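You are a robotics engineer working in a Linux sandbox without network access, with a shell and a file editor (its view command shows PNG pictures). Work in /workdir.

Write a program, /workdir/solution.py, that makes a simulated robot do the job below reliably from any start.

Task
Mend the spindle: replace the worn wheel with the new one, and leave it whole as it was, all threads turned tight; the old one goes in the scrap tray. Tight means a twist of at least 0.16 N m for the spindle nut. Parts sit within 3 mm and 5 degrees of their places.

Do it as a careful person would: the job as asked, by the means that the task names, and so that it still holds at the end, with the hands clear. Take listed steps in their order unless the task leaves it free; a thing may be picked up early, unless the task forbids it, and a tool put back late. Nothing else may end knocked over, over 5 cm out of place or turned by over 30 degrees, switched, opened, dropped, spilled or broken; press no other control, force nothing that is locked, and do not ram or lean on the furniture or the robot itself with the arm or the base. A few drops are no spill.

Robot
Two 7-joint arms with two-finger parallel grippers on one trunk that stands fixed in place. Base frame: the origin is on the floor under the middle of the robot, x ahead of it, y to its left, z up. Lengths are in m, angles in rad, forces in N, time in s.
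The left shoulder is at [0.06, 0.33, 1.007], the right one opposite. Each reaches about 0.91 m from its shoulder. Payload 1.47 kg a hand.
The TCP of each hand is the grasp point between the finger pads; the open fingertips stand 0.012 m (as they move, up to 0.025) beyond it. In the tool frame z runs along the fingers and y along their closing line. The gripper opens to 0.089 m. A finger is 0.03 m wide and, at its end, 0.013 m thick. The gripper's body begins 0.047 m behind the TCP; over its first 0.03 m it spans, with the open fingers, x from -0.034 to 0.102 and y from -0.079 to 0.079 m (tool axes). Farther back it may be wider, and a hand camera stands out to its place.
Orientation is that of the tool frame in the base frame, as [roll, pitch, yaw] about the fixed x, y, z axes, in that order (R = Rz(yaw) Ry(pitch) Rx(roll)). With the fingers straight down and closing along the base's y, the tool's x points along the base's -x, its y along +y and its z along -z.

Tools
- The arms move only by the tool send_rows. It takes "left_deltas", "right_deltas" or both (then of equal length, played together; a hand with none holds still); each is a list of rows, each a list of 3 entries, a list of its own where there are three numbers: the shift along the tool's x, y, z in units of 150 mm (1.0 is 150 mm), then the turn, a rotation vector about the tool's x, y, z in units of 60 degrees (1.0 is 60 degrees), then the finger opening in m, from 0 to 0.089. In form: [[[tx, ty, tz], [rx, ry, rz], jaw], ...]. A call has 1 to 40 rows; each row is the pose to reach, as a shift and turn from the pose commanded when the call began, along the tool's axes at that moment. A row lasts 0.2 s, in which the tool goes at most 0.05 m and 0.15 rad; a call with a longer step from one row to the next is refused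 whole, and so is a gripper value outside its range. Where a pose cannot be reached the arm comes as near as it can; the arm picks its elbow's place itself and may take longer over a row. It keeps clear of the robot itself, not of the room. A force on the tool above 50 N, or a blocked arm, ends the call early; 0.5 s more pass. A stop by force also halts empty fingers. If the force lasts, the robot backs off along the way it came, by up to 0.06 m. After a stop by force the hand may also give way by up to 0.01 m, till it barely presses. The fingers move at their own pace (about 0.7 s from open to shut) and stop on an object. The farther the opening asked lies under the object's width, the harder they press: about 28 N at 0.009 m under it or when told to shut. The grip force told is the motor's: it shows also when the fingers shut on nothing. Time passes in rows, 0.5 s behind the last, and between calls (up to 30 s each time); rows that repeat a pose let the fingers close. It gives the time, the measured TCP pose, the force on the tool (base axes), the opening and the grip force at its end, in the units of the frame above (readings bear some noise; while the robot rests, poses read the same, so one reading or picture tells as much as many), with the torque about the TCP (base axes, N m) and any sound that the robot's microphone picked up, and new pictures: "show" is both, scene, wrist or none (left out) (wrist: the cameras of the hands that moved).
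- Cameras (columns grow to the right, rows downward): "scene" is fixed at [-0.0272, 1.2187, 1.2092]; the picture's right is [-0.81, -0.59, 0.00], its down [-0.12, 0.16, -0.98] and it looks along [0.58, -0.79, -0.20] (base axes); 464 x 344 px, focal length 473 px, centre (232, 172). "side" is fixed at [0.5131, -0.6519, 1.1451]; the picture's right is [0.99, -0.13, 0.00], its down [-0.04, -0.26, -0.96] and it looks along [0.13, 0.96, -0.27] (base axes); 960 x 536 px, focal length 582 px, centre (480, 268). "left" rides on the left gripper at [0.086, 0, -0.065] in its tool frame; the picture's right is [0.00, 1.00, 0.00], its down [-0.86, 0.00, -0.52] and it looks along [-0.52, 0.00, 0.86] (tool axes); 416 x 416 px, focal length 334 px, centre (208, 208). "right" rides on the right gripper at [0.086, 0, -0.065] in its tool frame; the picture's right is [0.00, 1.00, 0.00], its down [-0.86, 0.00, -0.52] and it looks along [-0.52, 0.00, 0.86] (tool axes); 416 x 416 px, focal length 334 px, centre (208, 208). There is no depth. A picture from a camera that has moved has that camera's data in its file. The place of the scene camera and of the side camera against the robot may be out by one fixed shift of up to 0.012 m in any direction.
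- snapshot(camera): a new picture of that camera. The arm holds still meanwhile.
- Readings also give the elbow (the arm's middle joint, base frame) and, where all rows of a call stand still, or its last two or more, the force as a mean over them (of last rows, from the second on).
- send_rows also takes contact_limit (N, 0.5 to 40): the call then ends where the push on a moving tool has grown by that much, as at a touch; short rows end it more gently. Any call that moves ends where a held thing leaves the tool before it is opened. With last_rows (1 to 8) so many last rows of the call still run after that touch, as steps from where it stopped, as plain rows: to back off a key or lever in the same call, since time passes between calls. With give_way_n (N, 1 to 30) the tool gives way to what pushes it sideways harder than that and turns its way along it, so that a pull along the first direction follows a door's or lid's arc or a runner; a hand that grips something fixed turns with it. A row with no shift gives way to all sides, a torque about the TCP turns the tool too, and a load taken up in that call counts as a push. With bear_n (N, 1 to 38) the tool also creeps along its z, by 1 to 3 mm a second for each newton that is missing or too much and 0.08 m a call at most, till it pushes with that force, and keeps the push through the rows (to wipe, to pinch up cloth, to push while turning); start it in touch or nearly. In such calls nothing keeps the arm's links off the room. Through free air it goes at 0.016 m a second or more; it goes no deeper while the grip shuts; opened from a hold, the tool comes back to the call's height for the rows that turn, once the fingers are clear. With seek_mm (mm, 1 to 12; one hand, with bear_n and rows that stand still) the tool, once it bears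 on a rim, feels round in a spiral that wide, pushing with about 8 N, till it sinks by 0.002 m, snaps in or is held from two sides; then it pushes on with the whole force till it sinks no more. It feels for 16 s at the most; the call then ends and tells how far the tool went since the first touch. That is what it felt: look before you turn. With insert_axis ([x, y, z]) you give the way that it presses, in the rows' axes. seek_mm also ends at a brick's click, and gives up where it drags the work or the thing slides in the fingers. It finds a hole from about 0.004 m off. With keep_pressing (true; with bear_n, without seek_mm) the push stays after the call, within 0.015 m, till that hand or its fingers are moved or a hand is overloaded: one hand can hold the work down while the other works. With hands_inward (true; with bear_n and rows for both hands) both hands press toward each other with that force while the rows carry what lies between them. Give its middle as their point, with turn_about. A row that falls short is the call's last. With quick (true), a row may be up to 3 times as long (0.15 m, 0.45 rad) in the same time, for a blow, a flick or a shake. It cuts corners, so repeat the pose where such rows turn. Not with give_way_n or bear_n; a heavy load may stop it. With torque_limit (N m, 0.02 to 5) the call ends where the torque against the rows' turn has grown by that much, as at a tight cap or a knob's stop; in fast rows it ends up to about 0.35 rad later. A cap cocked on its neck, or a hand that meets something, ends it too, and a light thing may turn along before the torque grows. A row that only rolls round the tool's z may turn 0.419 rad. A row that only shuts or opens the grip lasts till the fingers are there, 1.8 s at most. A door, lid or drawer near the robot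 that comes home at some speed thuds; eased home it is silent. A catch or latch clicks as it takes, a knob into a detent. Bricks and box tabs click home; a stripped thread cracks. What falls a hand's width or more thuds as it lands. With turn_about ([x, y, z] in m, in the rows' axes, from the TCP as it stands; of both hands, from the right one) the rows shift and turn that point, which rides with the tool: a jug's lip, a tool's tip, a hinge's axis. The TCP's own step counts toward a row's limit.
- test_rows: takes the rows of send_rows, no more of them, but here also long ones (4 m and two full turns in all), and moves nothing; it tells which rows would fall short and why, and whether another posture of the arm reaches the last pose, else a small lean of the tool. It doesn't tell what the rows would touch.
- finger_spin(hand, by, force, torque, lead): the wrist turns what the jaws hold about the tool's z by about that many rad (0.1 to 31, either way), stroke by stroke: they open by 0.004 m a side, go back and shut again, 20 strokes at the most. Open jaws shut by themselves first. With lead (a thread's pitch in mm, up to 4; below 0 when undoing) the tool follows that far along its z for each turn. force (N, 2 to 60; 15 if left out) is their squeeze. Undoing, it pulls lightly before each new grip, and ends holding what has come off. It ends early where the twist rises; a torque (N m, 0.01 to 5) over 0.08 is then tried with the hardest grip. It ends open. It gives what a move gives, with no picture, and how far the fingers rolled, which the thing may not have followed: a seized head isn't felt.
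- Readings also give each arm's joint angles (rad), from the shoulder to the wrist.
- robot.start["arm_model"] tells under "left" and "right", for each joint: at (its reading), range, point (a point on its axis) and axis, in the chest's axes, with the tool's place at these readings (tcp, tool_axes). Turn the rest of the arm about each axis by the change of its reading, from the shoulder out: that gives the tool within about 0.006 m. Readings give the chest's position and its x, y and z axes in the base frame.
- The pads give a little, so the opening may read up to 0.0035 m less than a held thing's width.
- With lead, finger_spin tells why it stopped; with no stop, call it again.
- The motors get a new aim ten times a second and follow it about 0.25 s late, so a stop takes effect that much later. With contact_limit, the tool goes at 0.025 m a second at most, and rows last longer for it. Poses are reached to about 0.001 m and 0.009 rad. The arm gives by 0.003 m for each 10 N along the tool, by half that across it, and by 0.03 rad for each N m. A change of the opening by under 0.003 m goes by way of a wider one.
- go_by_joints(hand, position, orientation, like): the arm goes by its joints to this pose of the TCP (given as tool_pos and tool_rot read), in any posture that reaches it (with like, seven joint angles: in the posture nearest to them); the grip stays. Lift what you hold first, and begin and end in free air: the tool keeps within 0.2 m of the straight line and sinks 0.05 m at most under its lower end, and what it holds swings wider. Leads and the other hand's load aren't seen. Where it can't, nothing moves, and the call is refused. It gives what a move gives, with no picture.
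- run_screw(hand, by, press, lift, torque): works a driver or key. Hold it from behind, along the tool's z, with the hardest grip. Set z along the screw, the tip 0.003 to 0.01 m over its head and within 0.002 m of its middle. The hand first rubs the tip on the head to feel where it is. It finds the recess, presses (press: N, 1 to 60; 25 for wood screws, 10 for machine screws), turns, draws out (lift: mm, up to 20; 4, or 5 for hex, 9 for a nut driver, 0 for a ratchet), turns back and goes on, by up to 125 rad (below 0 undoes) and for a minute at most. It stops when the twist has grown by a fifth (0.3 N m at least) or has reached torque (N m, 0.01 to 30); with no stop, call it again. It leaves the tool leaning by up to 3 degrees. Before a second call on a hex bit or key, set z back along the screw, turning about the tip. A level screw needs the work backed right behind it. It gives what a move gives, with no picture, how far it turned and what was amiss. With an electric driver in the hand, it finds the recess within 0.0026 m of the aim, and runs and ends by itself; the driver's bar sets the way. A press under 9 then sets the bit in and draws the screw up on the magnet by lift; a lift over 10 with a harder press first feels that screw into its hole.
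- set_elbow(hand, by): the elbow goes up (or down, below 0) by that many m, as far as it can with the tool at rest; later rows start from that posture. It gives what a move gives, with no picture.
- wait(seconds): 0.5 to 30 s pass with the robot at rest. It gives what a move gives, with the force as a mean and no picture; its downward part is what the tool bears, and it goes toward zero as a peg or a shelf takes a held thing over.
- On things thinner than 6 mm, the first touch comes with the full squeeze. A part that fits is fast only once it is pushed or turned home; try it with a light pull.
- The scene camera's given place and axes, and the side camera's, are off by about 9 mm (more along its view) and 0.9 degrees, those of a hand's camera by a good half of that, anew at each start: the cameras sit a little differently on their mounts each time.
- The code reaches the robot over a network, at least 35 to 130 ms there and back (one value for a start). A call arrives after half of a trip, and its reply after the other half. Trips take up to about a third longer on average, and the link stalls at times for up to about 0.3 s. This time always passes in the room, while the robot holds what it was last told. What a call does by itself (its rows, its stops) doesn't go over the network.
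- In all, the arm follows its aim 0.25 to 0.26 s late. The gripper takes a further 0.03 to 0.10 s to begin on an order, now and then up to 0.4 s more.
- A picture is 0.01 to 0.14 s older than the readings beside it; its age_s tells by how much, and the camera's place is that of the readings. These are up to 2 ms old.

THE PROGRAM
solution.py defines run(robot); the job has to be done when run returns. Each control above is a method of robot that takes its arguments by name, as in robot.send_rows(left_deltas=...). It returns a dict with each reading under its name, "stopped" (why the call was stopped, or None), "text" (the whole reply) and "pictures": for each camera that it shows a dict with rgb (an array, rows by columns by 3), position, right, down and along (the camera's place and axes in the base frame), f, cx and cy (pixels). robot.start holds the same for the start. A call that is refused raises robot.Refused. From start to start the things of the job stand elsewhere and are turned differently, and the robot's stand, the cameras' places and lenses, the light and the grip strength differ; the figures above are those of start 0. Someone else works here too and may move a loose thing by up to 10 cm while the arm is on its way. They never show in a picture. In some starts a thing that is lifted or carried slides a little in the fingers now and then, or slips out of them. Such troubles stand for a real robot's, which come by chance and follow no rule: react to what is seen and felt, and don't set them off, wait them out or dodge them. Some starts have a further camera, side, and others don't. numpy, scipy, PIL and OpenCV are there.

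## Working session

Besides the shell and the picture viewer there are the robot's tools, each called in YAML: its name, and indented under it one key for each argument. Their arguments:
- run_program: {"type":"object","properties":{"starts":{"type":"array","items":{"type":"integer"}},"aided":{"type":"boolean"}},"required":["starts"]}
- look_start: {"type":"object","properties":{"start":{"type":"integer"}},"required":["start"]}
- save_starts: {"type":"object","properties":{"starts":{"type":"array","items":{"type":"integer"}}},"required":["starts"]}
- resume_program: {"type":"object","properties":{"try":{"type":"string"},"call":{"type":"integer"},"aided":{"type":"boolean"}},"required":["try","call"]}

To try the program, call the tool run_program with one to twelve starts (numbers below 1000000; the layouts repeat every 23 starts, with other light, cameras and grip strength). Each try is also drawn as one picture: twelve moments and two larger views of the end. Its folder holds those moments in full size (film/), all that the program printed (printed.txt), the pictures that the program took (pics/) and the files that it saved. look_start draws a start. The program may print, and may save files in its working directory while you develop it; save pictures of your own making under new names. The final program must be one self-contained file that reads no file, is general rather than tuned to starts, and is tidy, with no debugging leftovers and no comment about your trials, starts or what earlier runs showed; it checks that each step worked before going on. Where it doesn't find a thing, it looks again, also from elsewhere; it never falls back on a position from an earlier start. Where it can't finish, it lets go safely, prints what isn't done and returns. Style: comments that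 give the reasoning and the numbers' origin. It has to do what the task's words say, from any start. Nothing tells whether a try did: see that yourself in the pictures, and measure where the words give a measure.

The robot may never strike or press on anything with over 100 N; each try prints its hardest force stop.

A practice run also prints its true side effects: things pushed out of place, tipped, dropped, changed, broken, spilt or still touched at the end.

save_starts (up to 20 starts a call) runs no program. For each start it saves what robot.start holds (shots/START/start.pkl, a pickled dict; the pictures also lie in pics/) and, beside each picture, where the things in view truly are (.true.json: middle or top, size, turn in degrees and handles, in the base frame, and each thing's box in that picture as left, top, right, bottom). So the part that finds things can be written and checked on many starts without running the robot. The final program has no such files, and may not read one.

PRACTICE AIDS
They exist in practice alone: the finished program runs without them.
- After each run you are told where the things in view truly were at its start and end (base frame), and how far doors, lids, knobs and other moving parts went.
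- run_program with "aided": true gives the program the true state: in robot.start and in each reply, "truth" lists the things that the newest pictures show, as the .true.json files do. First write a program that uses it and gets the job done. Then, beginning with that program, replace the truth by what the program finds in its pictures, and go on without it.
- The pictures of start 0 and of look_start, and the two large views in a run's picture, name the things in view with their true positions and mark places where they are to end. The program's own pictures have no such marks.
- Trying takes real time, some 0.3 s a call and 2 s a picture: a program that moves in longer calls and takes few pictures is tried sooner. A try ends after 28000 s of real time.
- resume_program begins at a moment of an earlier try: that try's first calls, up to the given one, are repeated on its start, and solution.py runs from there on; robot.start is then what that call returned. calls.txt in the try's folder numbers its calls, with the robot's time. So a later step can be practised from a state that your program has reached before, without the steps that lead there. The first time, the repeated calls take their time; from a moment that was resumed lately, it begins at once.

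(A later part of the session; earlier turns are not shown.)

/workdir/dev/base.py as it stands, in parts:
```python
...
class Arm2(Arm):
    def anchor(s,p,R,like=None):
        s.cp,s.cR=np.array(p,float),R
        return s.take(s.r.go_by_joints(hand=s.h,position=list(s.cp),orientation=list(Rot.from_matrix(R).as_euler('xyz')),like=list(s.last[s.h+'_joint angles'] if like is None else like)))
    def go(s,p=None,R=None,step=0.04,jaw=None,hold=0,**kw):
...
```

View /workdir/v/a.png

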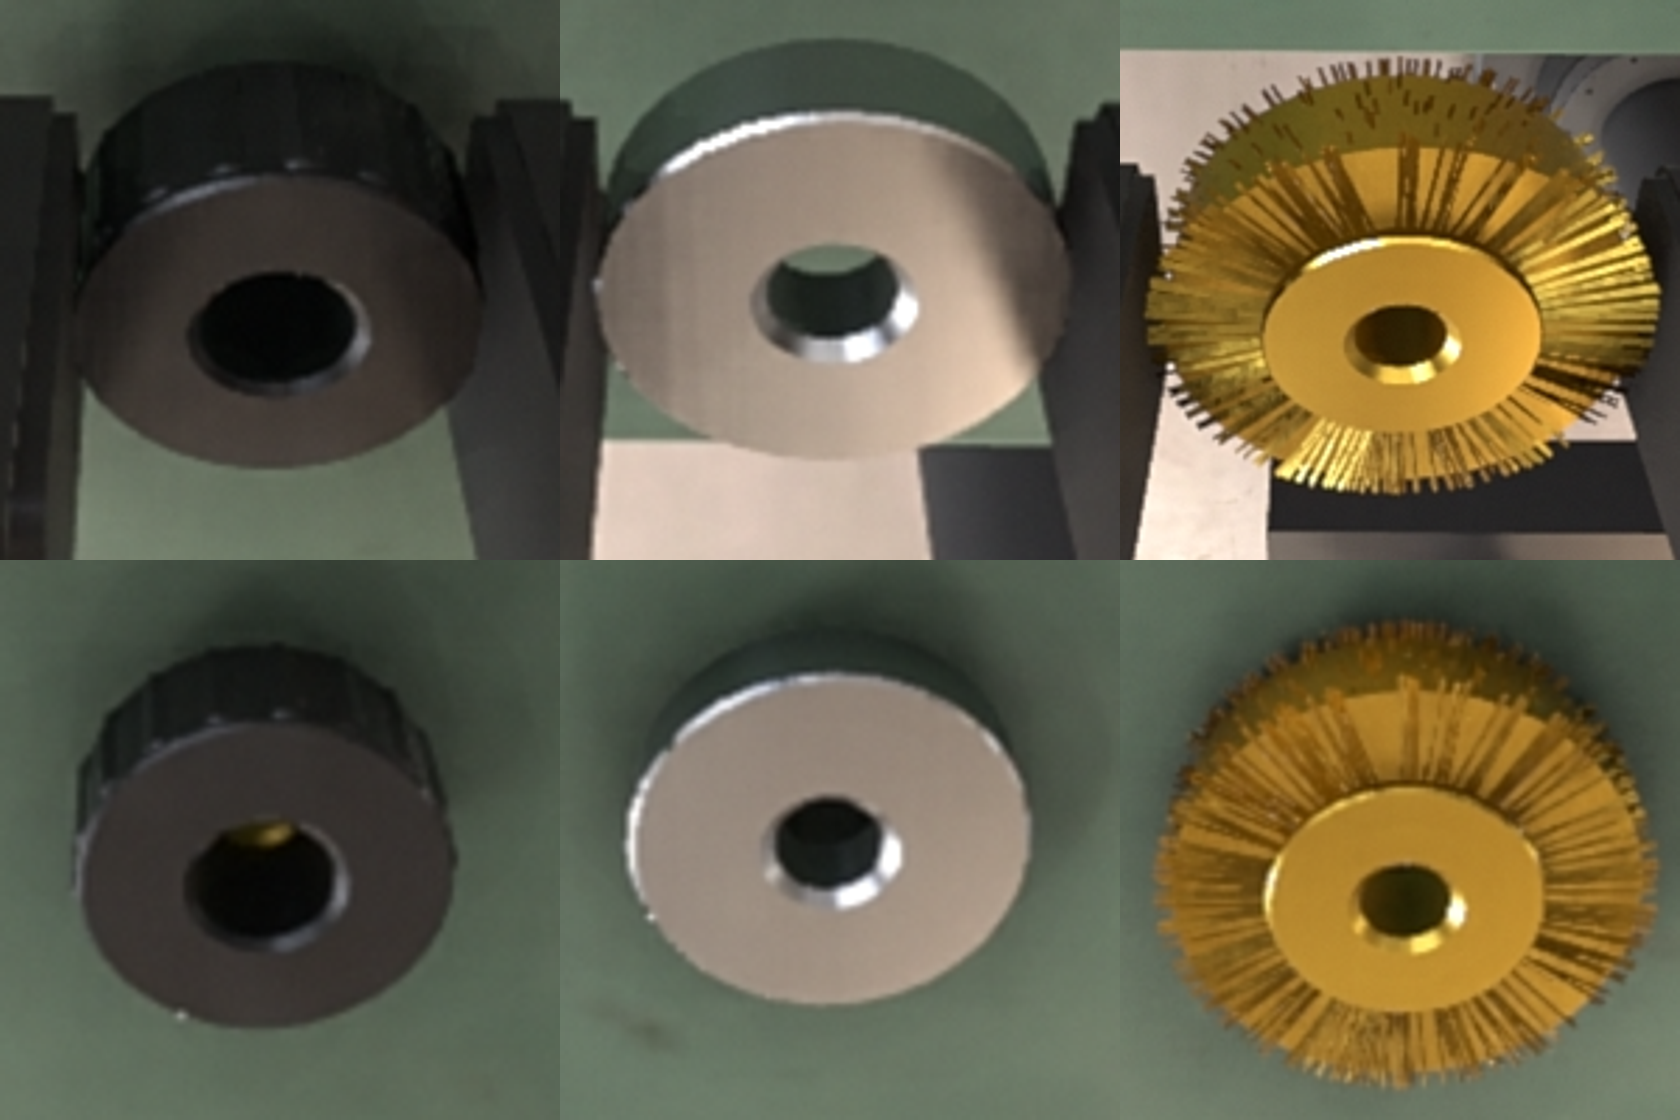

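```bash
mkdir -p /workdir/src; cd /workdir; cat > src/a_head.py <<'E'
"""Replace the worn wheel on the spindle by the new one.

The arm nearer to the spindle does the whole job.  It first looks at the dust
hood from all round, which gives both the spindle's place and the true seat of
its own camera, and maps the bench.  Hood, nut and clamp flange then go to free
spots on the bench and the worn wheel into the scrap tray; the new wheel,
flange, nut and hood go on in the reverse order.  Every part is found anew just
before it is gripped, measured in the fingers before it is put anywhere, and
looked at again once it is let go, so a part that was moved, has slid or has
fallen is simply taken up again from where it is.

Lengths are in m and angles in rad.  A frame is a 4 x 4 matrix in the base
frame unless said otherwise; a body is the corner points of a convex solid.
"""
import math
from collections import namedtuple

import cv2
import numpy as np
from scipy.spatial.transform import Rotation

inv = np.linalg.inv


class Trouble(Exception):
    """A step did not work; it may be tried again."""


class GiveUp(Exception):
    """The job cannot be finished."""


# ---------------------------------------------------------------- frames and bodies

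def pose(place=(0, 0, 0), turn=(0, 0, 0)):
    frame = np.eye(4)
    frame[:3, :3] = Rotation.from_rotvec(turn).as_matrix()
    frame[:3, 3] = place
    return frame


def upright(place, yaw):
    return pose(place, (0, 0, yaw))


def at(frame, points):
    return np.asarray(points) @ frame[:3, :3].T + frame[:3, 3]


def placed(frame, bodies):
    return [at(frame, body) for body in bodies]


def raised(frame, by):
    return pose((0, 0, by)) @ frame


def heading(frame):
    return math.atan2(frame[1, 0], frame[0, 0])


def tilt(frame):
    return math.acos(np.clip(frame[2, 2], -1, 1))


def wrap(angle):
    return (angle + math.pi) % math.tau - math.pi


def apart(one, other):
    """Level distance between the origins of two frames."""
    return math.hypot(*(one[:2, 3] - other[:2, 3]))


def ring(radius, z, x=0.0, y=0.0):
    angle = np.linspace(0, math.tau, 32, endpoint=False)
    return np.c_[x + radius * np.cos(angle), y + radius * np.sin(angle), np.full(32, z)]


def drum(radius, low, high, x=0.0, y=0.0):
    return np.vstack([ring(radius, low, x, y), ring(radius, high, x, y)])


def box(xs, ys, zs, corner=0.0):
    """A box, its upright edges rounded with the radius corner."""
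    arc = ring(corner, 0.0)[:, :2] if corner else np.zeros((1, 2))
    plan = np.vstack([arc + (x, y) for x in (xs[0] + corner, xs[1] - corner)
                      for y in (ys[0] + corner, ys[1] - corner)])
    return np.vstack([np.c_[plan, np.full(len(plan), z)] for z in zs])


E
cat > src/b_things.py <<'E'
# ---------------------------------------------------------------- the things of the job
# Sizes are the parts' own, measured with the hand camera and the fingers.

# An outline that shows in a picture: the bodies' silhouette, where the channel
# (see View) drops from inside to outside, but for what the cover hides.
Contour = namedtuple('Contour', 'bodies channel cover', defaults=[()])

# The spindle's frame lies on the shaft's axis at bench level, x toward the column.
SHAFT_TIP = 0.155
COLUMN_TOP = 0.151
BASE_PLATE = box((-0.060, 0.075), (-0.075, 0.075), (0.0, 0.008), 0.002)
MOTOR = box((-0.037, 0.037), (-0.037, 0.037), (0.008, 0.070))
COLUMN = box((0.045, 0.061), (-0.050, 0.050), (0.008, COLUMN_TOP), 0.002)
SANDING_DRUM = drum(0.025, 0.070, 0.103)
SHAFT = drum(0.005, 0.103, SHAFT_TIP)
SPINDLE = [BASE_PLATE, MOTOR, COLUMN, SANDING_DRUM, SHAFT]
COLUMN_CONTOURS = [Contour([COLUMN[COLUMN[:, 2] == COLUMN_TOP]], 'rgb'),
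                   Contour([ring(0.0034, COLUMN_TOP - 0.001, 0.053, y) for y in (-0.039, 0.039)], 'dark')]


class Thing:
    """A loose thing.  Its origin is the middle of the foot of the round piece that is gripped."""

    def __init__(self, name, colour, bodies, contours, width=0.0, tips=0.0, seat=None, rest=np.eye(4), yaws=(0.0,)):
        self.name, self.colour, self.bodies, self.contours = name, colour, bodies, contours
        self.width = width      # between the fingers
        self.tips = tips        # height of the fingertips over the origin in a grip
        self.seat = seat        # its place, in the spindle's frame
        self.rest = rest        # how it lies on a level surface
        self.yaws = yaws        # the headings that look different
        corners = at(rest, np.vstack(bodies))
        self.height = corners[:, 2].max()
        self.middle = np.r_[(corners.min(0) + corners.max(0))[:2] / 2, 0.0]
        self.radius = np.linalg.norm((corners - self.middle)[:, :2], axis=1).max()


def bore(radius, top):
    """The dark of a bore begins under its 1.5 mm chamfer."""
    return Contour([ring(radius, top - 0.0015)], 'dark')


def wheel(name, colour, channel):
    # The bristles thin out in their last millimetre and are 1 mm lower than the hub on either side.
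    contours = [Contour([drum(0.028, 0.002, 0.014)], channel), Contour([ring(0.016, 0.016)], 'rgb'),
                bore(0.0053, 0.016)]
    return Thing(name, colour, [drum(0.029, 0.0, 0.016)], contours, 0.058, 0.002, pose((0, 0, 0.115)))


WORN_WHEEL = wheel('worn wheel', 'brown', 'rgb')
NEW_WHEEL = wheel('new wheel', 'yellow', 'yellow')
FLANGE = Thing('clamp flange', 'steel', [drum(0.019, 0.0, 0.010)],
               [Contour([ring(0.0188, 0.0097)], 'rgb'), bore(0.0053, 0.010)],
               0.038, 0.002, pose((0, 0, 0.131)))
NUT = Thing('spindle nut', 'black', [drum(0.016, 0.0, 0.020)],
            [Contour([drum(0.0156, 0.006, 0.0197)], 'rgb'), bore(0.0058, 0.0205)],
            0.032, 0.005, pose((0, 0, 0.142)))
PITCH = 0.00125
NUT_LOOSE = 0.007       # the nut drops onto its thread this far over its seat

# The hood is gripped by its hose port.  On the bench it lies on its pins and its front edge.
HOOD_PORT = drum(0.014, 0.0, 0.0243)
HOOD_PLATE = np.vstack([drum(0.036, -0.0047, -0.0003, -0.036), box((0.0, 0.014), (-0.036, 0.036), (-0.0047, -0.0003))])
HOOD_BLOCK = box((0.009, 0.025), (-0.050, 0.050), (-0.0205, -0.0003), 0.002)
HOOD_PINS = [drum(0.003, -0.0295, -0.0205, 0.017, y) for y in (-0.039, 0.039)]
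HOOD = Thing('dust hood', 'yellow', [HOOD_PLATE, HOOD_BLOCK, HOOD_PORT] + HOOD_PINS,
             [Contour([HOOD_PLATE, HOOD_BLOCK], 'yellow', [HOOD_PORT]), Contour([HOOD_PORT], 'dark')],
             0.028, 0.003, pose((0.036, 0, 0.1715)), pose((0, 0, 0.0245), (0, -0.28, 0)),
             np.arange(24) * math.tau / 24)

TRAY_FLOOR = 0.004
TRAY_HULL = box((-0.065, 0.065), (-0.065, 0.065), (0.0, 0.030), 0.010)
TRAY_WALLS = [at(upright((0, 0, 0), k * math.pi / 2), box((0.060, 0.065), (-0.065, 0.065), (0.0, 0.030)))
              for k in range(4)]
TRAY = Thing('scrap tray', 'red', [TRAY_HULL], [Contour([TRAY_HULL], 'red')], yaws=np.arange(8) * math.pi / 16)


# ---------------------------------------------------------------- the hand
# Sizes are from the robot's description.

OPEN = 0.089
PAD = 0.015             # half the width of a finger
SPARE = 0.016           # the fingers come down this much wider than the part
CAMERA = pose((0.086, 0, -0.065)) @ pose(turn=(0, -math.asin(0.5166), 0)) @ pose(turn=(0, 0, math.pi / 2))
HAND_BODY = [((-0.034, 0.102), (-0.079, 0.079), (-0.077, -0.047)),
             ((-0.050, 0.102), (-0.079, 0.079), (-0.120, -0.077)),
             ((-0.060, 0.060), (-0.060, 0.060), (-0.310, -0.120))]


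def fingertip(width):
    """How far the tips stand beyond the TCP: each finger swings on a 55 mm link, from 12 mm when open to 25 mm."""
    return math.sqrt(0.055 ** 2 - (0.0355 - (0.0886 - width) / 2) ** 2) - 0.030


def fingers(width):
    """Both fingers in the tool frame; they thicken from 13 mm at the tip to 35 mm at the knuckle."""
    one = np.vstack([box((-PAD, PAD), (width / 2, width / 2 + thick), (z,))
                     for thick, z in ((0.013, fingertip(width)), (0.035, -0.047))])
    return [one, one * (1, -1, 1)]


def hand_points(width):
    """Points about 1 cm apart all through the hand, its fingers SPARE wider than the part and as long as when shut."""
    def filled(spans):
        axes = [np.linspace(low, high, 2 + int((high - low) / 0.01)) for low, high in spans]
        return np.stack(np.meshgrid(*axes), -1).reshape(-1, 3)

    points = [filled(spans) for spans in HAND_BODY]
    for thick, z in zip(np.linspace(0.013, 0.035, 10), np.linspace(fingertip(width), -0.047, 10)):
        finger = filled(((-PAD, PAD), ((width + SPARE) / 2, (width + SPARE) / 2 + thick), (z, z)))
        points += [finger, finger * (1, -1, 1)]
    return np.vstack(points)


def hand_down(yaw, lean=0.0):
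    """Fingers down, the camera on the side yaw; lean swings the wrist away from that side."""
    return upright((0, 0, 0), yaw) @ pose(turn=(0, -lean, 0)) @ np.diag([1.0, -1.0, -1.0, 1.0])


def grip_on(part, yaw, lean):
    """The tool's pose in the part's frame.  A leaning pad holds with its lower corner, which is kept off the ground."""
    along_pad = -0.018 * lean
    height = part.tips + (PAD + along_pad) * math.sin(lean)
    return pose((0, 0, height)) @ hand_down(yaw, lean) @ pose((-along_pad, 0, -fingertip(part.width)))


E
cat > src/c_vision.py <<'E'
# ---------------------------------------------------------------- seeing

# Maps of the room from above have 3 mm cells and cover all that either arm reaches.
CELL = 0.003
CORNER = np.array([0.0, -1.0])
GRID = CORNER + CELL * np.stack(np.meshgrid(np.arange(400), np.arange(667), indexing='ij'), -1)

EDGE_STEP = 12          # grey levels across an edge; about three times the pictures' grain
EDGE_NOISE = 2.0        # px; more than a single edge's error, as neighbours err alike
FITS = 0.6              # the share of a thing's contours that must lie on edges


def paint(shape, polygons):
    mask = np.zeros(shape, np.uint8)
    for polygon in polygons:
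        hull = cv2.convexHull(np.clip(polygon, -1e4, 1e4).astype(np.float32))
        cv2.fillConvexPoly(mask, np.round(hull * 16).astype(np.int32), 1, shift=4)
    return mask


def disc(radius):
    return cv2.getStructuringElement(cv2.MORPH_ELLIPSE, (2 * round(radius) + 1,) * 2)


def footprint(bodies):
    """The map's cells that lie under these bodies."""
    return paint(GRID.shape[:2], [((body[:, :2] - CORNER) / CELL)[:, ::-1] for body in bodies]) > 0


def cells(points):
    index = np.round((points[..., :2] - CORNER) / CELL).astype(int)
    return tuple(np.moveaxis(np.clip(index, 0, np.array(GRID.shape[:2]) - 1), -1, 0))


def sample(image, pixels):
    return cv2.remap(image, pixels.astype(np.float32), None, cv2.INTER_LINEAR, borderMode=cv2.BORDER_REPLICATE)


class View:
    """One picture and where it was taken from."""

    def __init__(self, picture, tool=None, mount=None, width=OPEN):
        self.rgb = np.asarray(picture['rgb'], np.float32)
        self.shape = self.rgb.shape[:2]
        self.focal = picture['f']
        self.centre = np.array([picture['cx'], picture['cy']]) - 0.5
        self.tool, self.width = tool, width
        self.camera = self.stated(picture) if tool is None else tool @ mount
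        red, green, blue = np.moveaxis(self.rgb, 2, 0)
        self.channels = {'rgb': self.rgb, 'dark': -self.rgb.max(2), 'red': red - green,
                         'yellow': (red + green) / 2 - blue}

    @staticmethod
    def stated(picture):
        axes = np.array([picture['right'], picture['down'], picture['along']]).T
        return pose(picture['position'], Rotation.from_matrix(axes).as_rotvec())

    def colour(self, name):
        """Where the picture has this colour.  Ratios are used, since light and colour cast differ."""
        red, green, blue = np.moveaxis(cv2.GaussianBlur(self.rgb, (0, 0), 0.8) + 4, 2, 0)
        bright = np.maximum(np.maximum(red, green), blue)
        bench = (green * green > 1.13 * red * blue) & (green > red) & (green > 0.95 * blue)
        yellow = np.minimum(red, green) - blue > 0.25 * bright
        level = np.median(bright[bench]) if bench.any() else bright.mean()
        return {'bench': bench & (bright > 0.45 * level),
                'yellow': yellow,
                'red': (green < 0.55 * red) & ~yellow,
                'blue': (blue > 1.25 * green) & (blue > 1.5 * red),
                'brown': (green > 0.5 * red) & (green < 0.85 * red) & (bright < 1.2 * level),
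                'black': (bright < 0.7 * level) & ~bench,
                'steel': (bright > 0.6 * level) & (np.minimum(green, blue) > 0.6 * bright) & ~bench}[name]

    def project(self, points, camera=None):
        camera = self.camera if camera is None else camera
        seen = (points - camera[:3, 3]) @ camera[:3, :3]
        return self.centre + self.focal * seen[..., :2] / np.maximum(seen[..., 2:], 0.005)

    def mask(self, bodies, grow=0):
        return cv2.dilate(paint(self.shape, [self.project(body) for body in bodies]), disc(grow)) > 0

    def hidden(self, bodies=()):
        """What the fingers and these bodies hide, with 3 px to spare."""
        own = [] if self.tool is None else placed(self.tool, fingers(self.width - 0.002))
        return self.mask(own + list(bodies), 3)

    def lookup(self, mask, points):
        """The mask's value where these points show; false outside the picture."""
        column, row = np.moveaxis(np.round(self.project(points)).astype(int), -1, 0)
        inside = (row >= 0) & (row < self.shape[0]) & (column >= 0) & (column < self.shape[1])
        return inside & mask[np.where(inside, row, 0), np.where(inside, column, 0)]

    def plan(self, mask, z):
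        """The mask laid onto the map at height z."""
        return self.lookup(mask, np.dstack([GRID, np.full(GRID.shape[:2], z)]))


def trace(view, contour, frame, hidden):
    """Points every 3 px along what shows of a contour (in the thing's frame), and their outward normals in the picture."""
    bodies = placed(frame, contour.bodies)
    points, normals = [np.zeros((0, 3))], [np.zeros((0, 2))]
    for body, corners in zip(contour.bodies, map(view.project, bodies)):
        hull = cv2.convexHull(corners.astype(np.float32), returnPoints=False)[:, 0]
        first, second = hull, np.roll(hull, -1)
        side = corners[second] - corners[first]
        length = np.maximum(np.linalg.norm(side, axis=1), 1e-6)
        ends = np.cumsum(length)
        along = np.arange(0, min(ends[-1], 4000), min(3, ends[-1] / 16))
        k = np.searchsorted(ends, along)
        share = 1 - (ends[k] - along) / length[k]
        points.append(body[first[k]] + share[:, None] * (body[second[k]] - body[first[k]]))
        normals.append(side[k][:, ::-1] * (1, -1) / length[k, None])
    points, normals = np.vstack(points), np.vstack(normals)
    shown = ~hidden & ~view.mask(placed(frame, contour.cover), 3)
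    shown[:4] = shown[-4:] = shown[:, :4] = shown[:, -4:] = False
    keep = view.lookup(shown, at(frame, points))
    beyond = view.project(at(frame, points)) + 2.5 * normals
    keep &= sample(view.mask(bodies).astype(np.float32), beyond[None])[0] < 0.5
    return points[keep], normals[keep]


def edge_strength(image, pixels, normals):
    drop = sample(image, pixels - normals) - sample(image, pixels + normals)
    return drop if drop.ndim == 2 else np.abs(drop).max(2)


def find_edges(image, pixels, normals, reach):
    """The strongest edge within reach px of each pixel along its normal, nearer ones preferred."""
    offsets = np.arange(-reach - 0.5, reach + 0.51, 0.5)
    across = normals[:, None]
    line = pixels[:, None] + offsets[None, :, None] * across
    strength = sum(edge_strength(image, line + side * across[..., ::-1] * (1, -1), across) for side in (-1, 0, 1)) / 3
    best = 1 + np.argmax((strength * (1 - 0.4 * (offsets / (reach + 1)) ** 2))[:, 1:-1], 1)
    before, peak, after = (strength[np.arange(len(best)), best + k] for k in (-1, 0, 1))
    offset = offsets[best] + 0.5 * np.clip((before - after) / np.minimum(2 * (before - 2 * peak + after), -1e-6), -1, 1)
    return pixels + offset[:, None] * normals, peak > EDGE_STEP


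def best_shift(view, traces, frame, reach):
    """The shift in the picture, up to reach px, that puts the most contour onto edges."""
    steps = np.arange(-reach, reach + 0.1, 1.5)
    shifts = np.stack(np.meshgrid(steps, steps), -1).reshape(1, -1, 2)
    score = np.zeros(shifts.shape[1])
    for contour, points, normals in traces:
        strength = edge_strength(view.channels[contour.channel], view.project(at(frame, points))[:, None] + shifts,
                                 1.5 * normals[:, None])
        score += np.clip(strength, 0, 3 * EDGE_STEP).sum(0) / math.sqrt(len(points))
    return shifts[0, score.argmax()]


def match(view, contours, frame, hidden, reach, search=0):
    """Contour points, their normals, the edges found for them, and how many points were tried."""
    traces = [(contour, *trace(view, contour, frame, hidden)) for contour in contours]
    traces = [entry for entry in traces if len(entry[1])]
    shift = best_shift(view, traces, frame, search) if search and traces else 0
    rows = [np.zeros((0, 7))]
    for contour, points, normals in traces:
        found, good = find_edges(view.channels[contour.channel], view.project(at(frame, points)) + shift, normals, reach)
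        rows.append(np.c_[points, normals, found][good])
    rows = np.vstack(rows)
    return rows[:, :3], rows[:, 3:5], rows[:, 5:], sum(len(entry[1]) for entry in traces)


def solve(misfit, guess, spread, scale):
    """Gauss-Newton steps; misfits far over scale px count little, and spread holds each unknown near zero."""
    stiffness = np.asarray(spread, float) ** -2
    for step in range(5):
        errors = misfit(guess)
        slopes = np.stack([(misfit(guess + 1e-6 * unit) - errors) / 1e-6 for unit in np.eye(len(guess))], 1)
        weights = (1 / (1 + (errors / scale) ** 2) if step else np.ones(len(errors))) / EDGE_NOISE ** 2
        guess = guess - np.linalg.solve(slopes.T @ (weights[:, None] * slopes) + np.diag(stiffness),
                                        slopes.T @ (weights * errors) + stiffness * guess)
    return guess


def fit(view, contours, start, spread, hidden, search=10):
    """The frame near start that lays the contours onto the picture's edges, and the share that then lies on one."""
    change = np.zeros(6)
    for reach in (5, 3, 2, 2):
        points, normals, found, tried = match(view, contours, start @ pose(change[:3], change[3:]), hidden, reach, search)
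        if len(points) < 12:
            return start, 0.0

        def misfit(x):
            return ((view.project(at(start @ pose(x[:3], x[3:]), points)) - found) * normals).sum(1)

        change, search = solve(misfit, change, spread, reach / 3), 0
    return start @ pose(change[:3], change[3:]), np.sum(np.abs(misfit(change)) < 1.2) / tried


def candidates(view, thing, ground, hidden, allowed):
    """Frames, best first, at which a patch of the thing's colour has its size and shape on a surface at height ground."""
    colour = view.plan(view.colour(thing.colour) & ~hidden, ground + 0.75 * thing.height).astype(np.float32)
    half = round(thing.radius / CELL) + 6
    scores = []
    for yaw in thing.yaws:
        bodies = placed(upright((0, 0, 0), yaw) @ pose(-thing.middle) @ thing.rest, thing.bodies)
        inside = paint((2 * half + 1,) * 2, [body[:, 1::-1] / CELL + half for body in bodies])
        around = cv2.dilate(inside, disc(5)) - cv2.dilate(inside, disc(1))
        scores.append(cv2.filter2D(colour, -1, inside / inside.sum() - around / around.sum()))
    score = np.max(scores, 0) * allowed
    for _ in range(3):
        cell = np.unravel_index(score.argmax(), score.shape)
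        if score[cell] < 0.35:
            return
        yaw = thing.yaws[np.argmax([layer[cell] for layer in scores])]
        yield upright((*GRID[cell], ground), yaw) @ pose(-thing.middle) @ thing.rest
        score[np.linalg.norm(GRID - GRID[cell], axis=2) < thing.radius] = 0


def sight_hood(views):
    """Points, best first, that the pictures show as yellow with the motor's blue 0.12 m beneath."""
    room = np.stack(np.meshgrid(np.arange(0.3, 1.0, 0.012), np.arange(-0.9, 0.9, 0.012),
                                np.arange(0.6, 1.2, 0.012)), -1).reshape(-1, 3)
    score, votes = np.zeros(len(room)), np.zeros(len(room))
    for view in views:
        pixels = view.project(room)[:, None, :]
        shown = view.lookup(np.ones(view.shape, bool), room)
        blur = 0.015 * view.focal / np.median(np.linalg.norm(room[shown] - view.camera[:3, 3], axis=1)) if shown.any() else 1
        shares = []
        for name, down in (('yellow', 0.0), ('blue', 0.12)):
            share = cv2.GaussianBlur(view.colour(name).astype(np.float32), (0, 0), blur)
            column, row = np.round(view.project(room - (0, 0, down))).astype(int).T
            shares.append(share[np.clip(row, 0, view.shape[0] - 1), np.clip(column, 0, view.shape[1] - 1)] * shown)
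        score += np.sqrt(shares[0] * shares[1])
        votes += shares[0] > 0.05
    score *= votes >= 2
    for _ in range(3):
        best = score.argmax()
        if score[best] > 0.1:
            yield room[best]
        score[np.linalg.norm(room - room[best], axis=1) < 0.15] = 0


def calibrate(views, spindle):
    """The spindle's frame and the camera's seat on the hand that fit all these views of the hood at once."""
    hood = placed(HOOD.seat, HOOD.bodies)
    contours = [Contour(placed(HOOD.seat, c.bodies), c.channel, placed(HOOD.seat, c.cover)) for c in HOOD.contours]
    contours.append(Contour([BASE_PLATE], 'dark', hood + SPINDLE[1:] + placed(WORN_WHEEL.seat, WORN_WHEEL.bodies)))
    # The spindle stands level; the camera is off by several mm and about half a degree.
    spread = (0.03, 0.03, 0.03, 1e-4, 1e-4, 0.2) + (0.008,) * 3 + (0.012,) * 3
    change = np.zeros(12)

    def frames(x):
        return spindle @ pose(x[:3], x[3:6]), CAMERA @ pose(x[6:9], x[9:])

    for reach, search in ((8, 50), (6, 20), (4, 0), (3, 0), (3, 0)):
        frame, mount = frames(change)
        matches = []
        for view in views:
            view.camera = view.tool @ mount
            matches.append(match(view, contours[:2] if search else contours, frame, view.hidden(), reach, search))

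        def misfit(x):
            frame, mount = frames(x)
            return np.concatenate([((view.project(at(frame, points), view.tool @ mount) - found) * normals).sum(1)
                                   for view, (points, normals, found, _) in zip(views, matches)])

        change = solve(misfit, change, spread, reach / 2)
    frame, mount = frames(change)
    for view in views:
        view.camera = view.tool @ mount
    return frame, mount, np.sum(np.abs(misfit(change)) < 2) / max(1, sum(entry[3] for entry in matches))


E
cat src/a_head.py src/b_things.py src/c_vision.py > dev/m.py
cat > dev/t1.py <<'E'
import sys; sys.path.insert(0,'dev')
from m import *
import pickle,time
np.set_printoptions(precision=4,suppress=True,linewidth=160)
print(CAMERA)
for s in range(23):
    st=pickle.load(open(f'shots/{s}/start.pkl','rb'))
    tr=[t for h in ('left','right','side') for t in __import__('json').load(open(__import__('glob').glob(f'shots/{s}/pics/*{h}.true.json')[0]))['things'] if t['name']=='dust hood'][0]['centre']
    o=[]
    for names in (('left','right','scene','side'),('left','right','scene')):
        t=time.time(); c=list(sight_hood([View(st['pictures'][n]) for n in names]))
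        o.append([np.round((x-tr)*1000).tolist() for x in c])
    print(s,o,round(time.time()-t,1))
E
python3 dev/t1.py
```

```text
[[ 0.     -0.8562 -0.5166  0.086 ]
 [ 1.      0.      0.      0.    ]
 [ 0.     -0.5166  0.8562 -0.065 ]
 [ 0.      0.      0.      1.    ]]
0 [[[-22.0, 14.0, -9.0], [-106.0, 146.0, 51.0], [98.0, -82.0, -33.0]], [[-34.0, 26.0, 3.0], [86.0, -70.0, -33.0], [170.0, -58.0, -273.0]]] 0.6
1 [[[-10.0, 4.0, -21.0], [98.0, -44.0, -117.0], [-82.0, -152.0, 51.0]], [[-22.0, 4.0, -9.0], [86.0, -44.0, -105.0], [266.0, 28.0, -237.0]]] 0.6
2 [[[-22.0, 4.0, -9.0], [-46.0, -104.0, 111.0], [62.0, 76.0, -117.0]], [[-22.0, 4.0, -9.0], [-46.0, -104.0, 111.0], [62.0, 76.0, -117.0]]] 0.5
3 [[[-22.0, -10.0, -9.0], [86.0, 38.0, -105.0], [-142.0, -10.0, 111.0]], [[-22.0, -22.0, -9.0], [86.0, 38.0, -105.0], [206.0, 98.0, -189.0]]] 0.5
4 [[[-22.0, 4.0, -9.0], [-226.0, -260.0, 87.0], [74.0, -104.0, -57.0]], [[-46.0, 16.0, 15.0], [74.0, -68.0, -33.0], [206.0, -44.0, -165.0]]] 0.5
5 [[[0.0, 31.0, -9.0], [-132.0, -29.0, 51.0], [72.0, 403.0, 123.0]], [[-12.0, -17.0, -9.0], [120.0, -5.0, -93.0], [-48.0, -221.0, -69.0]]] 0.5
6 [[[14.0, 2.0, -21.0], [-94.0, 194.0, 39.0], [-106.0, 2.0, 75.0]], [[-10.0, -22.0, 3.0], [98.0, 26.0, -93.0], [-130.0, -82.0, 87.0]]] 0.5
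7 [[[-10.0, -8.0, -9.0], [110.0, 28.0, -93.0], [-250.0, -668.0, 171.0]], [[-10.0, -8.0, -9.0], [110.0, 28.0, -93.0], [110.0, -116.0, -45.0]]] 0.5
8 [[[-22.0, -8.0, -9.0], [2.0, -140.0, -93.0], [-46.0, 148.0, 207.0]], [[-22.0, -8.0, -9.0], [86.0, 40.0, -105.0], [278.0, 16.0, -213.0]]] 0.6
9 [[[-10.0, 4.0, -21.0], [110.0, -44.0, -105.0], [-154.0, 124.0, 27.0]], [[-10.0, 4.0, -21.0], [110.0, -44.0, -105.0], [-226.0, -20.0, 195.0]]] 0.6
10 [[[2.0, 16.0, -21.0], [-190.0, -368.0, 207.0], [-58.0, -140.0, 75.0]], [[-22.0, -8.0, -21.0], [98.0, -80.0, -81.0], [-202.0, 52.0, 123.0]]] 0.6
11 [[[-10.0, 4.0, -21.0], [-70.0, 124.0, 147.0], [74.0, -80.0, -117.0]], [[-22.0, 4.0, -9.0], [86.0, -32.0, -117.0], [278.0, -224.0, -141.0]]] 0.6
12 [[[-22.0, 26.0, 15.0], [74.0, -46.0, -81.0], [-106.0, 122.0, 99.0]], [[-22.0, 14.0, -9.0], [86.0, -58.0, -93.0], [-106.0, 122.0, 99.0]]] 0.6
13 [[[0.0, 7.0, -21.0], [36.0, 127.0, 63.0], [-36.0, -113.0, -105.0]], [[12.0, 7.0, -33.0], [-132.0, -53.0, 87.0], [144.0, 43.0, -129.0]]] 0.5
14 [[[-10.0, 4.0, -21.0], [-58.0, -140.0, 3.0], [98.0, 52.0, -117.0]], [[-10.0, 16.0, -33.0], [110.0, 64.0, -117.0], [-106.0, -80.0, 87.0]]] 0.6
15 [[[-22.0, 16.0, -9.0], [74.0, -44.0, -117.0], [-118.0, -68.0, 87.0]], [[-22.0, 16.0, -21.0], [74.0, -56.0, -117.0], [-118.0, -68.0, 87.0]]] 0.7
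16 [[[-10.0, 4.0, -9.0], [-130.0, -8.0, 99.0], [-46.0, -200.0, 51.0]], [[-10.0, -32.0, 3.0], [-130.0, -8.0, 99.0], [-46.0, -200.0, 51.0]]] 0.6
17 [[[-22.0, 4.0, -21.0], [-130.0, -212.0, 63.0], [98.0, -32.0, -105.0]], [[-10.0, 16.0, -33.0], [134.0, 4.0, -129.0], [278.0, 4.0, -237.0]]] 0.6
18 [[[2.0, -20.0, -9.0], [-154.0, 196.0, 135.0], [-34.0, -212.0, 75.0]], [[26.0, -20.0, -33.0], [-190.0, 4.0, 147.0], [-82.0, 52.0, 51.0]]] 0.6
19 [[[-10.0, 16.0, -21.0], [14.0, 148.0, -105.0], [-10.0, -116.0, 51.0]], [[-10.0, 16.0, -21.0], [74.0, 100.0, -129.0], [-58.0, -92.0, 87.0]]] 0.6
20 [[[-22.0, 4.0, -9.0], [110.0, 4.0, -81.0], [-106.0, -116.0, 39.0]], [[-22.0, 4.0, -9.0], [110.0, 4.0, -81.0], [206.0, -20.0, -201.0]]] 0.6
21 [[[2.0, -8.0, -21.0], [-106.0, -20.0, 87.0], [122.0, 76.0, -57.0]], [[2.0, -8.0, -21.0], [-106.0, -20.0, 87.0], [134.0, -740.0, -261.0]]] 0.6
22 [[[-10.0, 14.0, -21.0], [110.0, -46.0, -93.0], [-82.0, 86.0, 99.0]], [[-22.0, 26.0, 3.0], [86.0, -46.0, -81.0], [230.0, -46.0, -153.0]]] 0.6
```

```bash
cd /workdir; python3 - <<'E'
import re
s=open('src/c_vision.py').read()
a=s.index('def sight_hood'); b=s.index('def calibrate')
s=s[:a]+'''def sight_hood(views):
    """Points, best first, that at least two pictures show as yellow with the motor's blue 0.135 m beneath."""
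    room = np.mgrid[0.3:1.0:0.012, -0.9:0.9:0.012, 0.6:1.2:0.012].reshape(3, -1).T
    score, votes = np.zeros(len(room)), np.zeros(len(room))
    for view in views:
        # Blurred by what the cameras' stated places may be off, some 6 px.
        yellow, blue = (cv2.GaussianBlur(view.colour(name).astype(np.float32), (0, 0), 6) for name in ('yellow', 'blue'))
        hood = view.lookup(yellow, room)
        score += np.sqrt(hood * view.lookup(blue, room - (0, 0, 0.135)))
        votes += hood > 0.05
    score *= votes >= 2
    for _ in range(3):
        best = score.argmax()
        if score[best] > 0.1:
            yield room[best]
        score[np.linalg.norm(room - room[best], axis=1) < 0.15] = 0


'''+s[b:]
s=s.replace('''        """The mask's value where these points show; false outside the picture."""''','''        """The mask's value where these points show; nothing outside the picture."""''')
s=s.replace("return inside & mask[np.where","return inside * mask[np.where")
open('src/c_vision.py','w').write(s)
E
cat > src/d_arm.py <<'E'
# ---------------------------------------------------------------- moving

class Chain:
    """The arm's joints, to tell what it reaches with its elbow up."""

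    ELBOW_UP = np.array([0.0, 0.8, 0.0, 1.8, 0.0, 1.0, 0.0])

    def __init__(self, start, hand):
        model = start['arm_model'][hand]
        chest = pose(start['chest position'], Rotation.from_matrix(np.array(start['chest axes']).T).as_rotvec())
        self.angles, self.limits = np.array(model['at']), np.array(model['range'])
        self.points = at(chest, model['point'])
        self.axes = np.array(model['axis']) @ chest[:3, :3].T
        self.tool = chest @ pose(model['tcp'], Rotation.from_matrix(np.array(model['tool_axes']).T).as_rotvec())
        self.shoulder = pose(self.points[0])

    def bearing(self, frame):
        x, y = frame[:2, 3] - self.shoulder[:2, 3]
        return math.atan2(y, x)

    def forward(self, angles):
        frame, points, axes = np.eye(4), [], []
        for point, axis, turn in zip(self.points, self.axes,
                                     Rotation.from_rotvec(self.axes * (angles - self.angles)[:, None]).as_matrix()):
            points.append(at(frame, point))
            axes.append(frame[:3, :3] @ axis)
            frame = frame @ np.r_[np.c_[turn, point - turn @ point], [[0, 0, 0, 1]]]
        return frame @ self.tool, np.array(points), np.array(axes)

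    def posture(self, goal):
        """Joint angles that reach the goal with the third joint at zero (elbow on top), or None."""
        angles = self.ELBOW_UP.copy()
        for _ in range(60):
            tool, points, axes = self.forward(angles)
            turn = Rotation.from_matrix(goal[:3, :3] @ tool[:3, :3].T).as_rotvec()
            error = np.r_[goal[:3, 3] - tool[:3, 3], 0.3 * turn, -0.1 * angles[2]]
            if np.linalg.norm(error) < 0.0005:
                return angles
            slopes = np.vstack([np.cross(axes, tool[:3, 3] - points).T, 0.3 * axes.T, 0.1 * np.eye(7)[2]])
            step = slopes.T @ np.linalg.solve(slopes @ slopes.T + 1e-4 * np.eye(7), error)
            angles = np.clip(angles + step * min(1, 0.4 / np.abs(step).max()), *self.limits.T)
        return None

    def reaches(self, goal):
        """With 1 cm to spare, as the model is good to 6 mm, and well off the last joint's ends."""
        bearing = self.bearing(goal)
        return (abs(wrap(heading(goal) - bearing)) < 2.7
                and self.posture(pose((0.01 * math.cos(bearing), 0.01 * math.sin(bearing), 0)) @ goal) is not None)


class Arm:
    """One arm.  Its readings are no better than its aim (0.6 mm), so it goes by the aim and sets it anew after a stop."""

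    def __init__(self, robot, hand):
        self.robot, self.hand, self.reply = robot, hand, robot.start
        self.chain = Chain(robot.start, hand)
        self.aim = self.felt()
        self.jaw = OPEN
        self.mount = CAMERA

    def reading(self, name):
        return self.reply[f'{self.hand}_{name}']

    def felt(self):
        return pose(self.reading('tool_pos'), Rotation.from_euler('xyz', self.reading('tool_rot')).as_rotvec())

    def says(self, words):
        return words in self.reply['text']

    def move(self, goal=None, jaw=None, step=0.035, rest=0, **options):
        """Straight to the goal; tells whether the call was stopped."""
        goal = self.aim if goal is None else goal
        self.jaw = self.jaw if jaw is None else min(jaw, OPEN)
        way = inv(self.aim) @ goal
        shift, turn = way[:3, 3], Rotation.from_matrix(way[:3, :3]).as_rotvec()
        count = min(40 - rest, max(1, math.ceil(np.linalg.norm(shift) / step), math.ceil(np.linalg.norm(turn) / 0.12)))
        rows = [[(shift * k / count / 0.15).tolist(), (turn * k / count / (math.pi / 3)).tolist(), self.jaw]
                for k in range(1, count + 1)]
        self.reply = self.robot.send_rows(**{f'{self.hand}_deltas': rows + rows[-1:] * rest}, **options)
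        stopped = bool(self.reply['stopped'])
        self.aim = self.felt() if stopped or 'bear_n' in options or self.says('out of reach') else goal
        return stopped

    def touch(self, goal):
        """Slowly toward the goal till something is felt; 3 N is three times the force reading's noise."""
        return self.move(goal, step=0.005, contact_limit=3)

    def bear(self, force, **options):
        """Press straight down."""
        self.move(rest=2, bear_n=force, insert_axis=(-self.aim[2, :3]).tolist(), **options)

    def settle(self, goal, like=None):
        """By the joints to the goal, which makes the aim exact again.  Only in free air."""
        try:
            self.reply = self.robot.go_by_joints(
                hand=self.hand, position=goal[:3, 3].tolist(),
                orientation=Rotation.from_matrix(goal[:3, :3]).as_euler('xyz').tolist(),
                like=[float(angle) for angle in (self.reading('joint angles') if like is None else like)])
            self.aim = self.felt() if self.reply['stopped'] else goal
        except self.robot.Refused:
            self.move(goal)

    def spin(self, turns, torque):
        self.reply = self.robot.finger_spin(hand=self.hand, by=turns * math.tau, torque=torque,
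                                            lead=math.copysign(1000 * PITCH, turns))
        self.aim = self.felt()

    def look(self):
        """A picture taken at rest.  Aim, reading and the picture's own data err apart, so their mean is used."""
        self.reply = self.robot.wait(seconds=0.5)
        picture = self.robot.snapshot(camera=self.hand)['pictures'][self.hand]
        frames = np.array([self.aim, self.felt(), View.stated(picture) @ inv(CAMERA)])
        if np.linalg.norm(frames[0, :3, 3] - frames[1, :3, 3]) > 0.004:
            frames = frames[1:]
        tool = pose(frames[:, :3, 3].mean(0), Rotation.from_matrix(frames[:, :3, :3]).mean().as_rotvec())
        return View(picture, tool, self.mount, self.reading('width'))


E
cat > src/e_job.py <<'E'
# ---------------------------------------------------------------- the job

TRAVEL = 0.245          # TCP over the bench: a carried hood's pins then clear the bare spindle by 3 cm
NADIR = 0.54            # the lean at which the hand camera looks straight down
TIGHT = 0.28            # N m; well over the 0.16 that is asked
TRIES = 6

# How far a fit may be expected to take a thing (x, y, z, then turns about them, in its own frame).
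ON_GROUND = (0.02, 0.02, 0.001, 0.02, 0.02, 0.3)
IN_FINGERS = (0.005, 0.001, 0.005, 0.02, 0.15, 0.02)
ON_SPINDLE = (0.001, 0.001, 0.01, 0.03, 0.03, 0.03)


class Job:
    def __init__(self, robot):
        self.robot = robot
        self.arm = None
        self.spindle = None
        self.frames = {}            # where each thing that is not in the hand was last seen
        self.held = None            # the part in the hand,
        self.in_hand = None         # and its frame in the tool's
        self.bench = None           # map: bare bench
        self.clutter = None         # map: the height of things that are no part of the job

    # ------------------------------------------------------------ what is where

    @property
    def level(self):
        return self.spindle[2, 3]

    def seat(self, part):
        return self.spindle @ part.seat

    def site(self, part):
        frame = self.frames[part]
        if part is not TRAY and apart(frame, self.seat(part)) < 0.02 and frame[2, 3] > self.level + 0.1:
            return 'spindle'
        if TRAY in self.frames and np.abs(at(inv(self.frames[TRAY]), frame[:3, 3])[:2]).max() < 0.05:
            return 'tray'
        return 'bench'

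    def bodies(self, but=None):
        """All that is known to stand about, save one thing."""
        found = placed(self.spindle, SPINDLE)
        for thing, frame in self.frames.items():
            if thing is not but:
                found += placed(frame, TRAY_WALLS if thing is TRAY else thing.bodies)
        return found

    def load(self, view):
        return placed(view.tool @ self.in_hand, self.held.bodies) if self.held else []

    def heights(self, but=None):
        heights = self.clutter.copy()
        for body in self.bodies(but):
            heights = np.maximum(heights, footprint([body]) * np.float32(body[:, 2].max()))
        return heights

    # ------------------------------------------------------------ getting about

    def over(self, frame):
        return raised(frame, max(0.0, self.level + TRAVEL - frame[2, 3]))

    def check_hold(self):
        """The pads may read up to 3.5 mm under the part's width."""
        if self.held and abs(self.arm.reading('width') - self.held.width + 0.001) > 0.004:
            part, self.held = self.held, None
            raise Trouble(f'the {part.name} is not in the fingers')

    def go(self, goal, **options):
        stopped = self.arm.move(goal, **options)
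        self.check_hold()
        if stopped:
            raise Trouble(f"a move was stopped: {self.arm.reply['stopped']}")

    def travel(self, goal):
        """Straight up, across above everything, straight down."""
        arm = self.arm
        if np.linalg.norm(self.over(arm.aim) - arm.aim) > 0.001:
            self.go(self.over(arm.aim))
        top = self.over(goal)
        yaws = [wrap(heading(frame) - arm.chain.bearing(frame)) for frame in (arm.aim, top)]
        if abs(yaws[0] - yaws[1]) > 2.6:
            # The short way round would run the last joint into its end.
            self.go(pose((0, 0, 0)) @ pose(arm.aim[:3, 3]) @ hand_down(arm.chain.bearing(arm.aim), 0.3))
        self.go(top)
        arm.settle(top)
        self.check_hold()
        if top[2, 3] > goal[2, 3]:
            self.go(goal)

    def choose(self, part, options):
        """Of (cost, tool pose, ...) options the cheapest that is in reach and keeps the hand clear of all but the part."""
        heights, points = self.heights(part), hand_points(part.width)
        ranked = []
        for margin, surcharge in ((0.012, 0.0), (0.006, 0.6), (0.003, 1.5)):
            grown = cv2.dilate(heights, disc(margin / CELL))
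            for option in options:
                hand = at(option[1], points)
                under = grown[cells(hand)]
                # The bench and a low plate need no margin in height: the hand comes down on them by touch.
                if np.all(hand[:, 2] > under + margin * (under > self.level + 0.01)):
                    ranked.append((option[0] + surcharge, option))
        tried = set()
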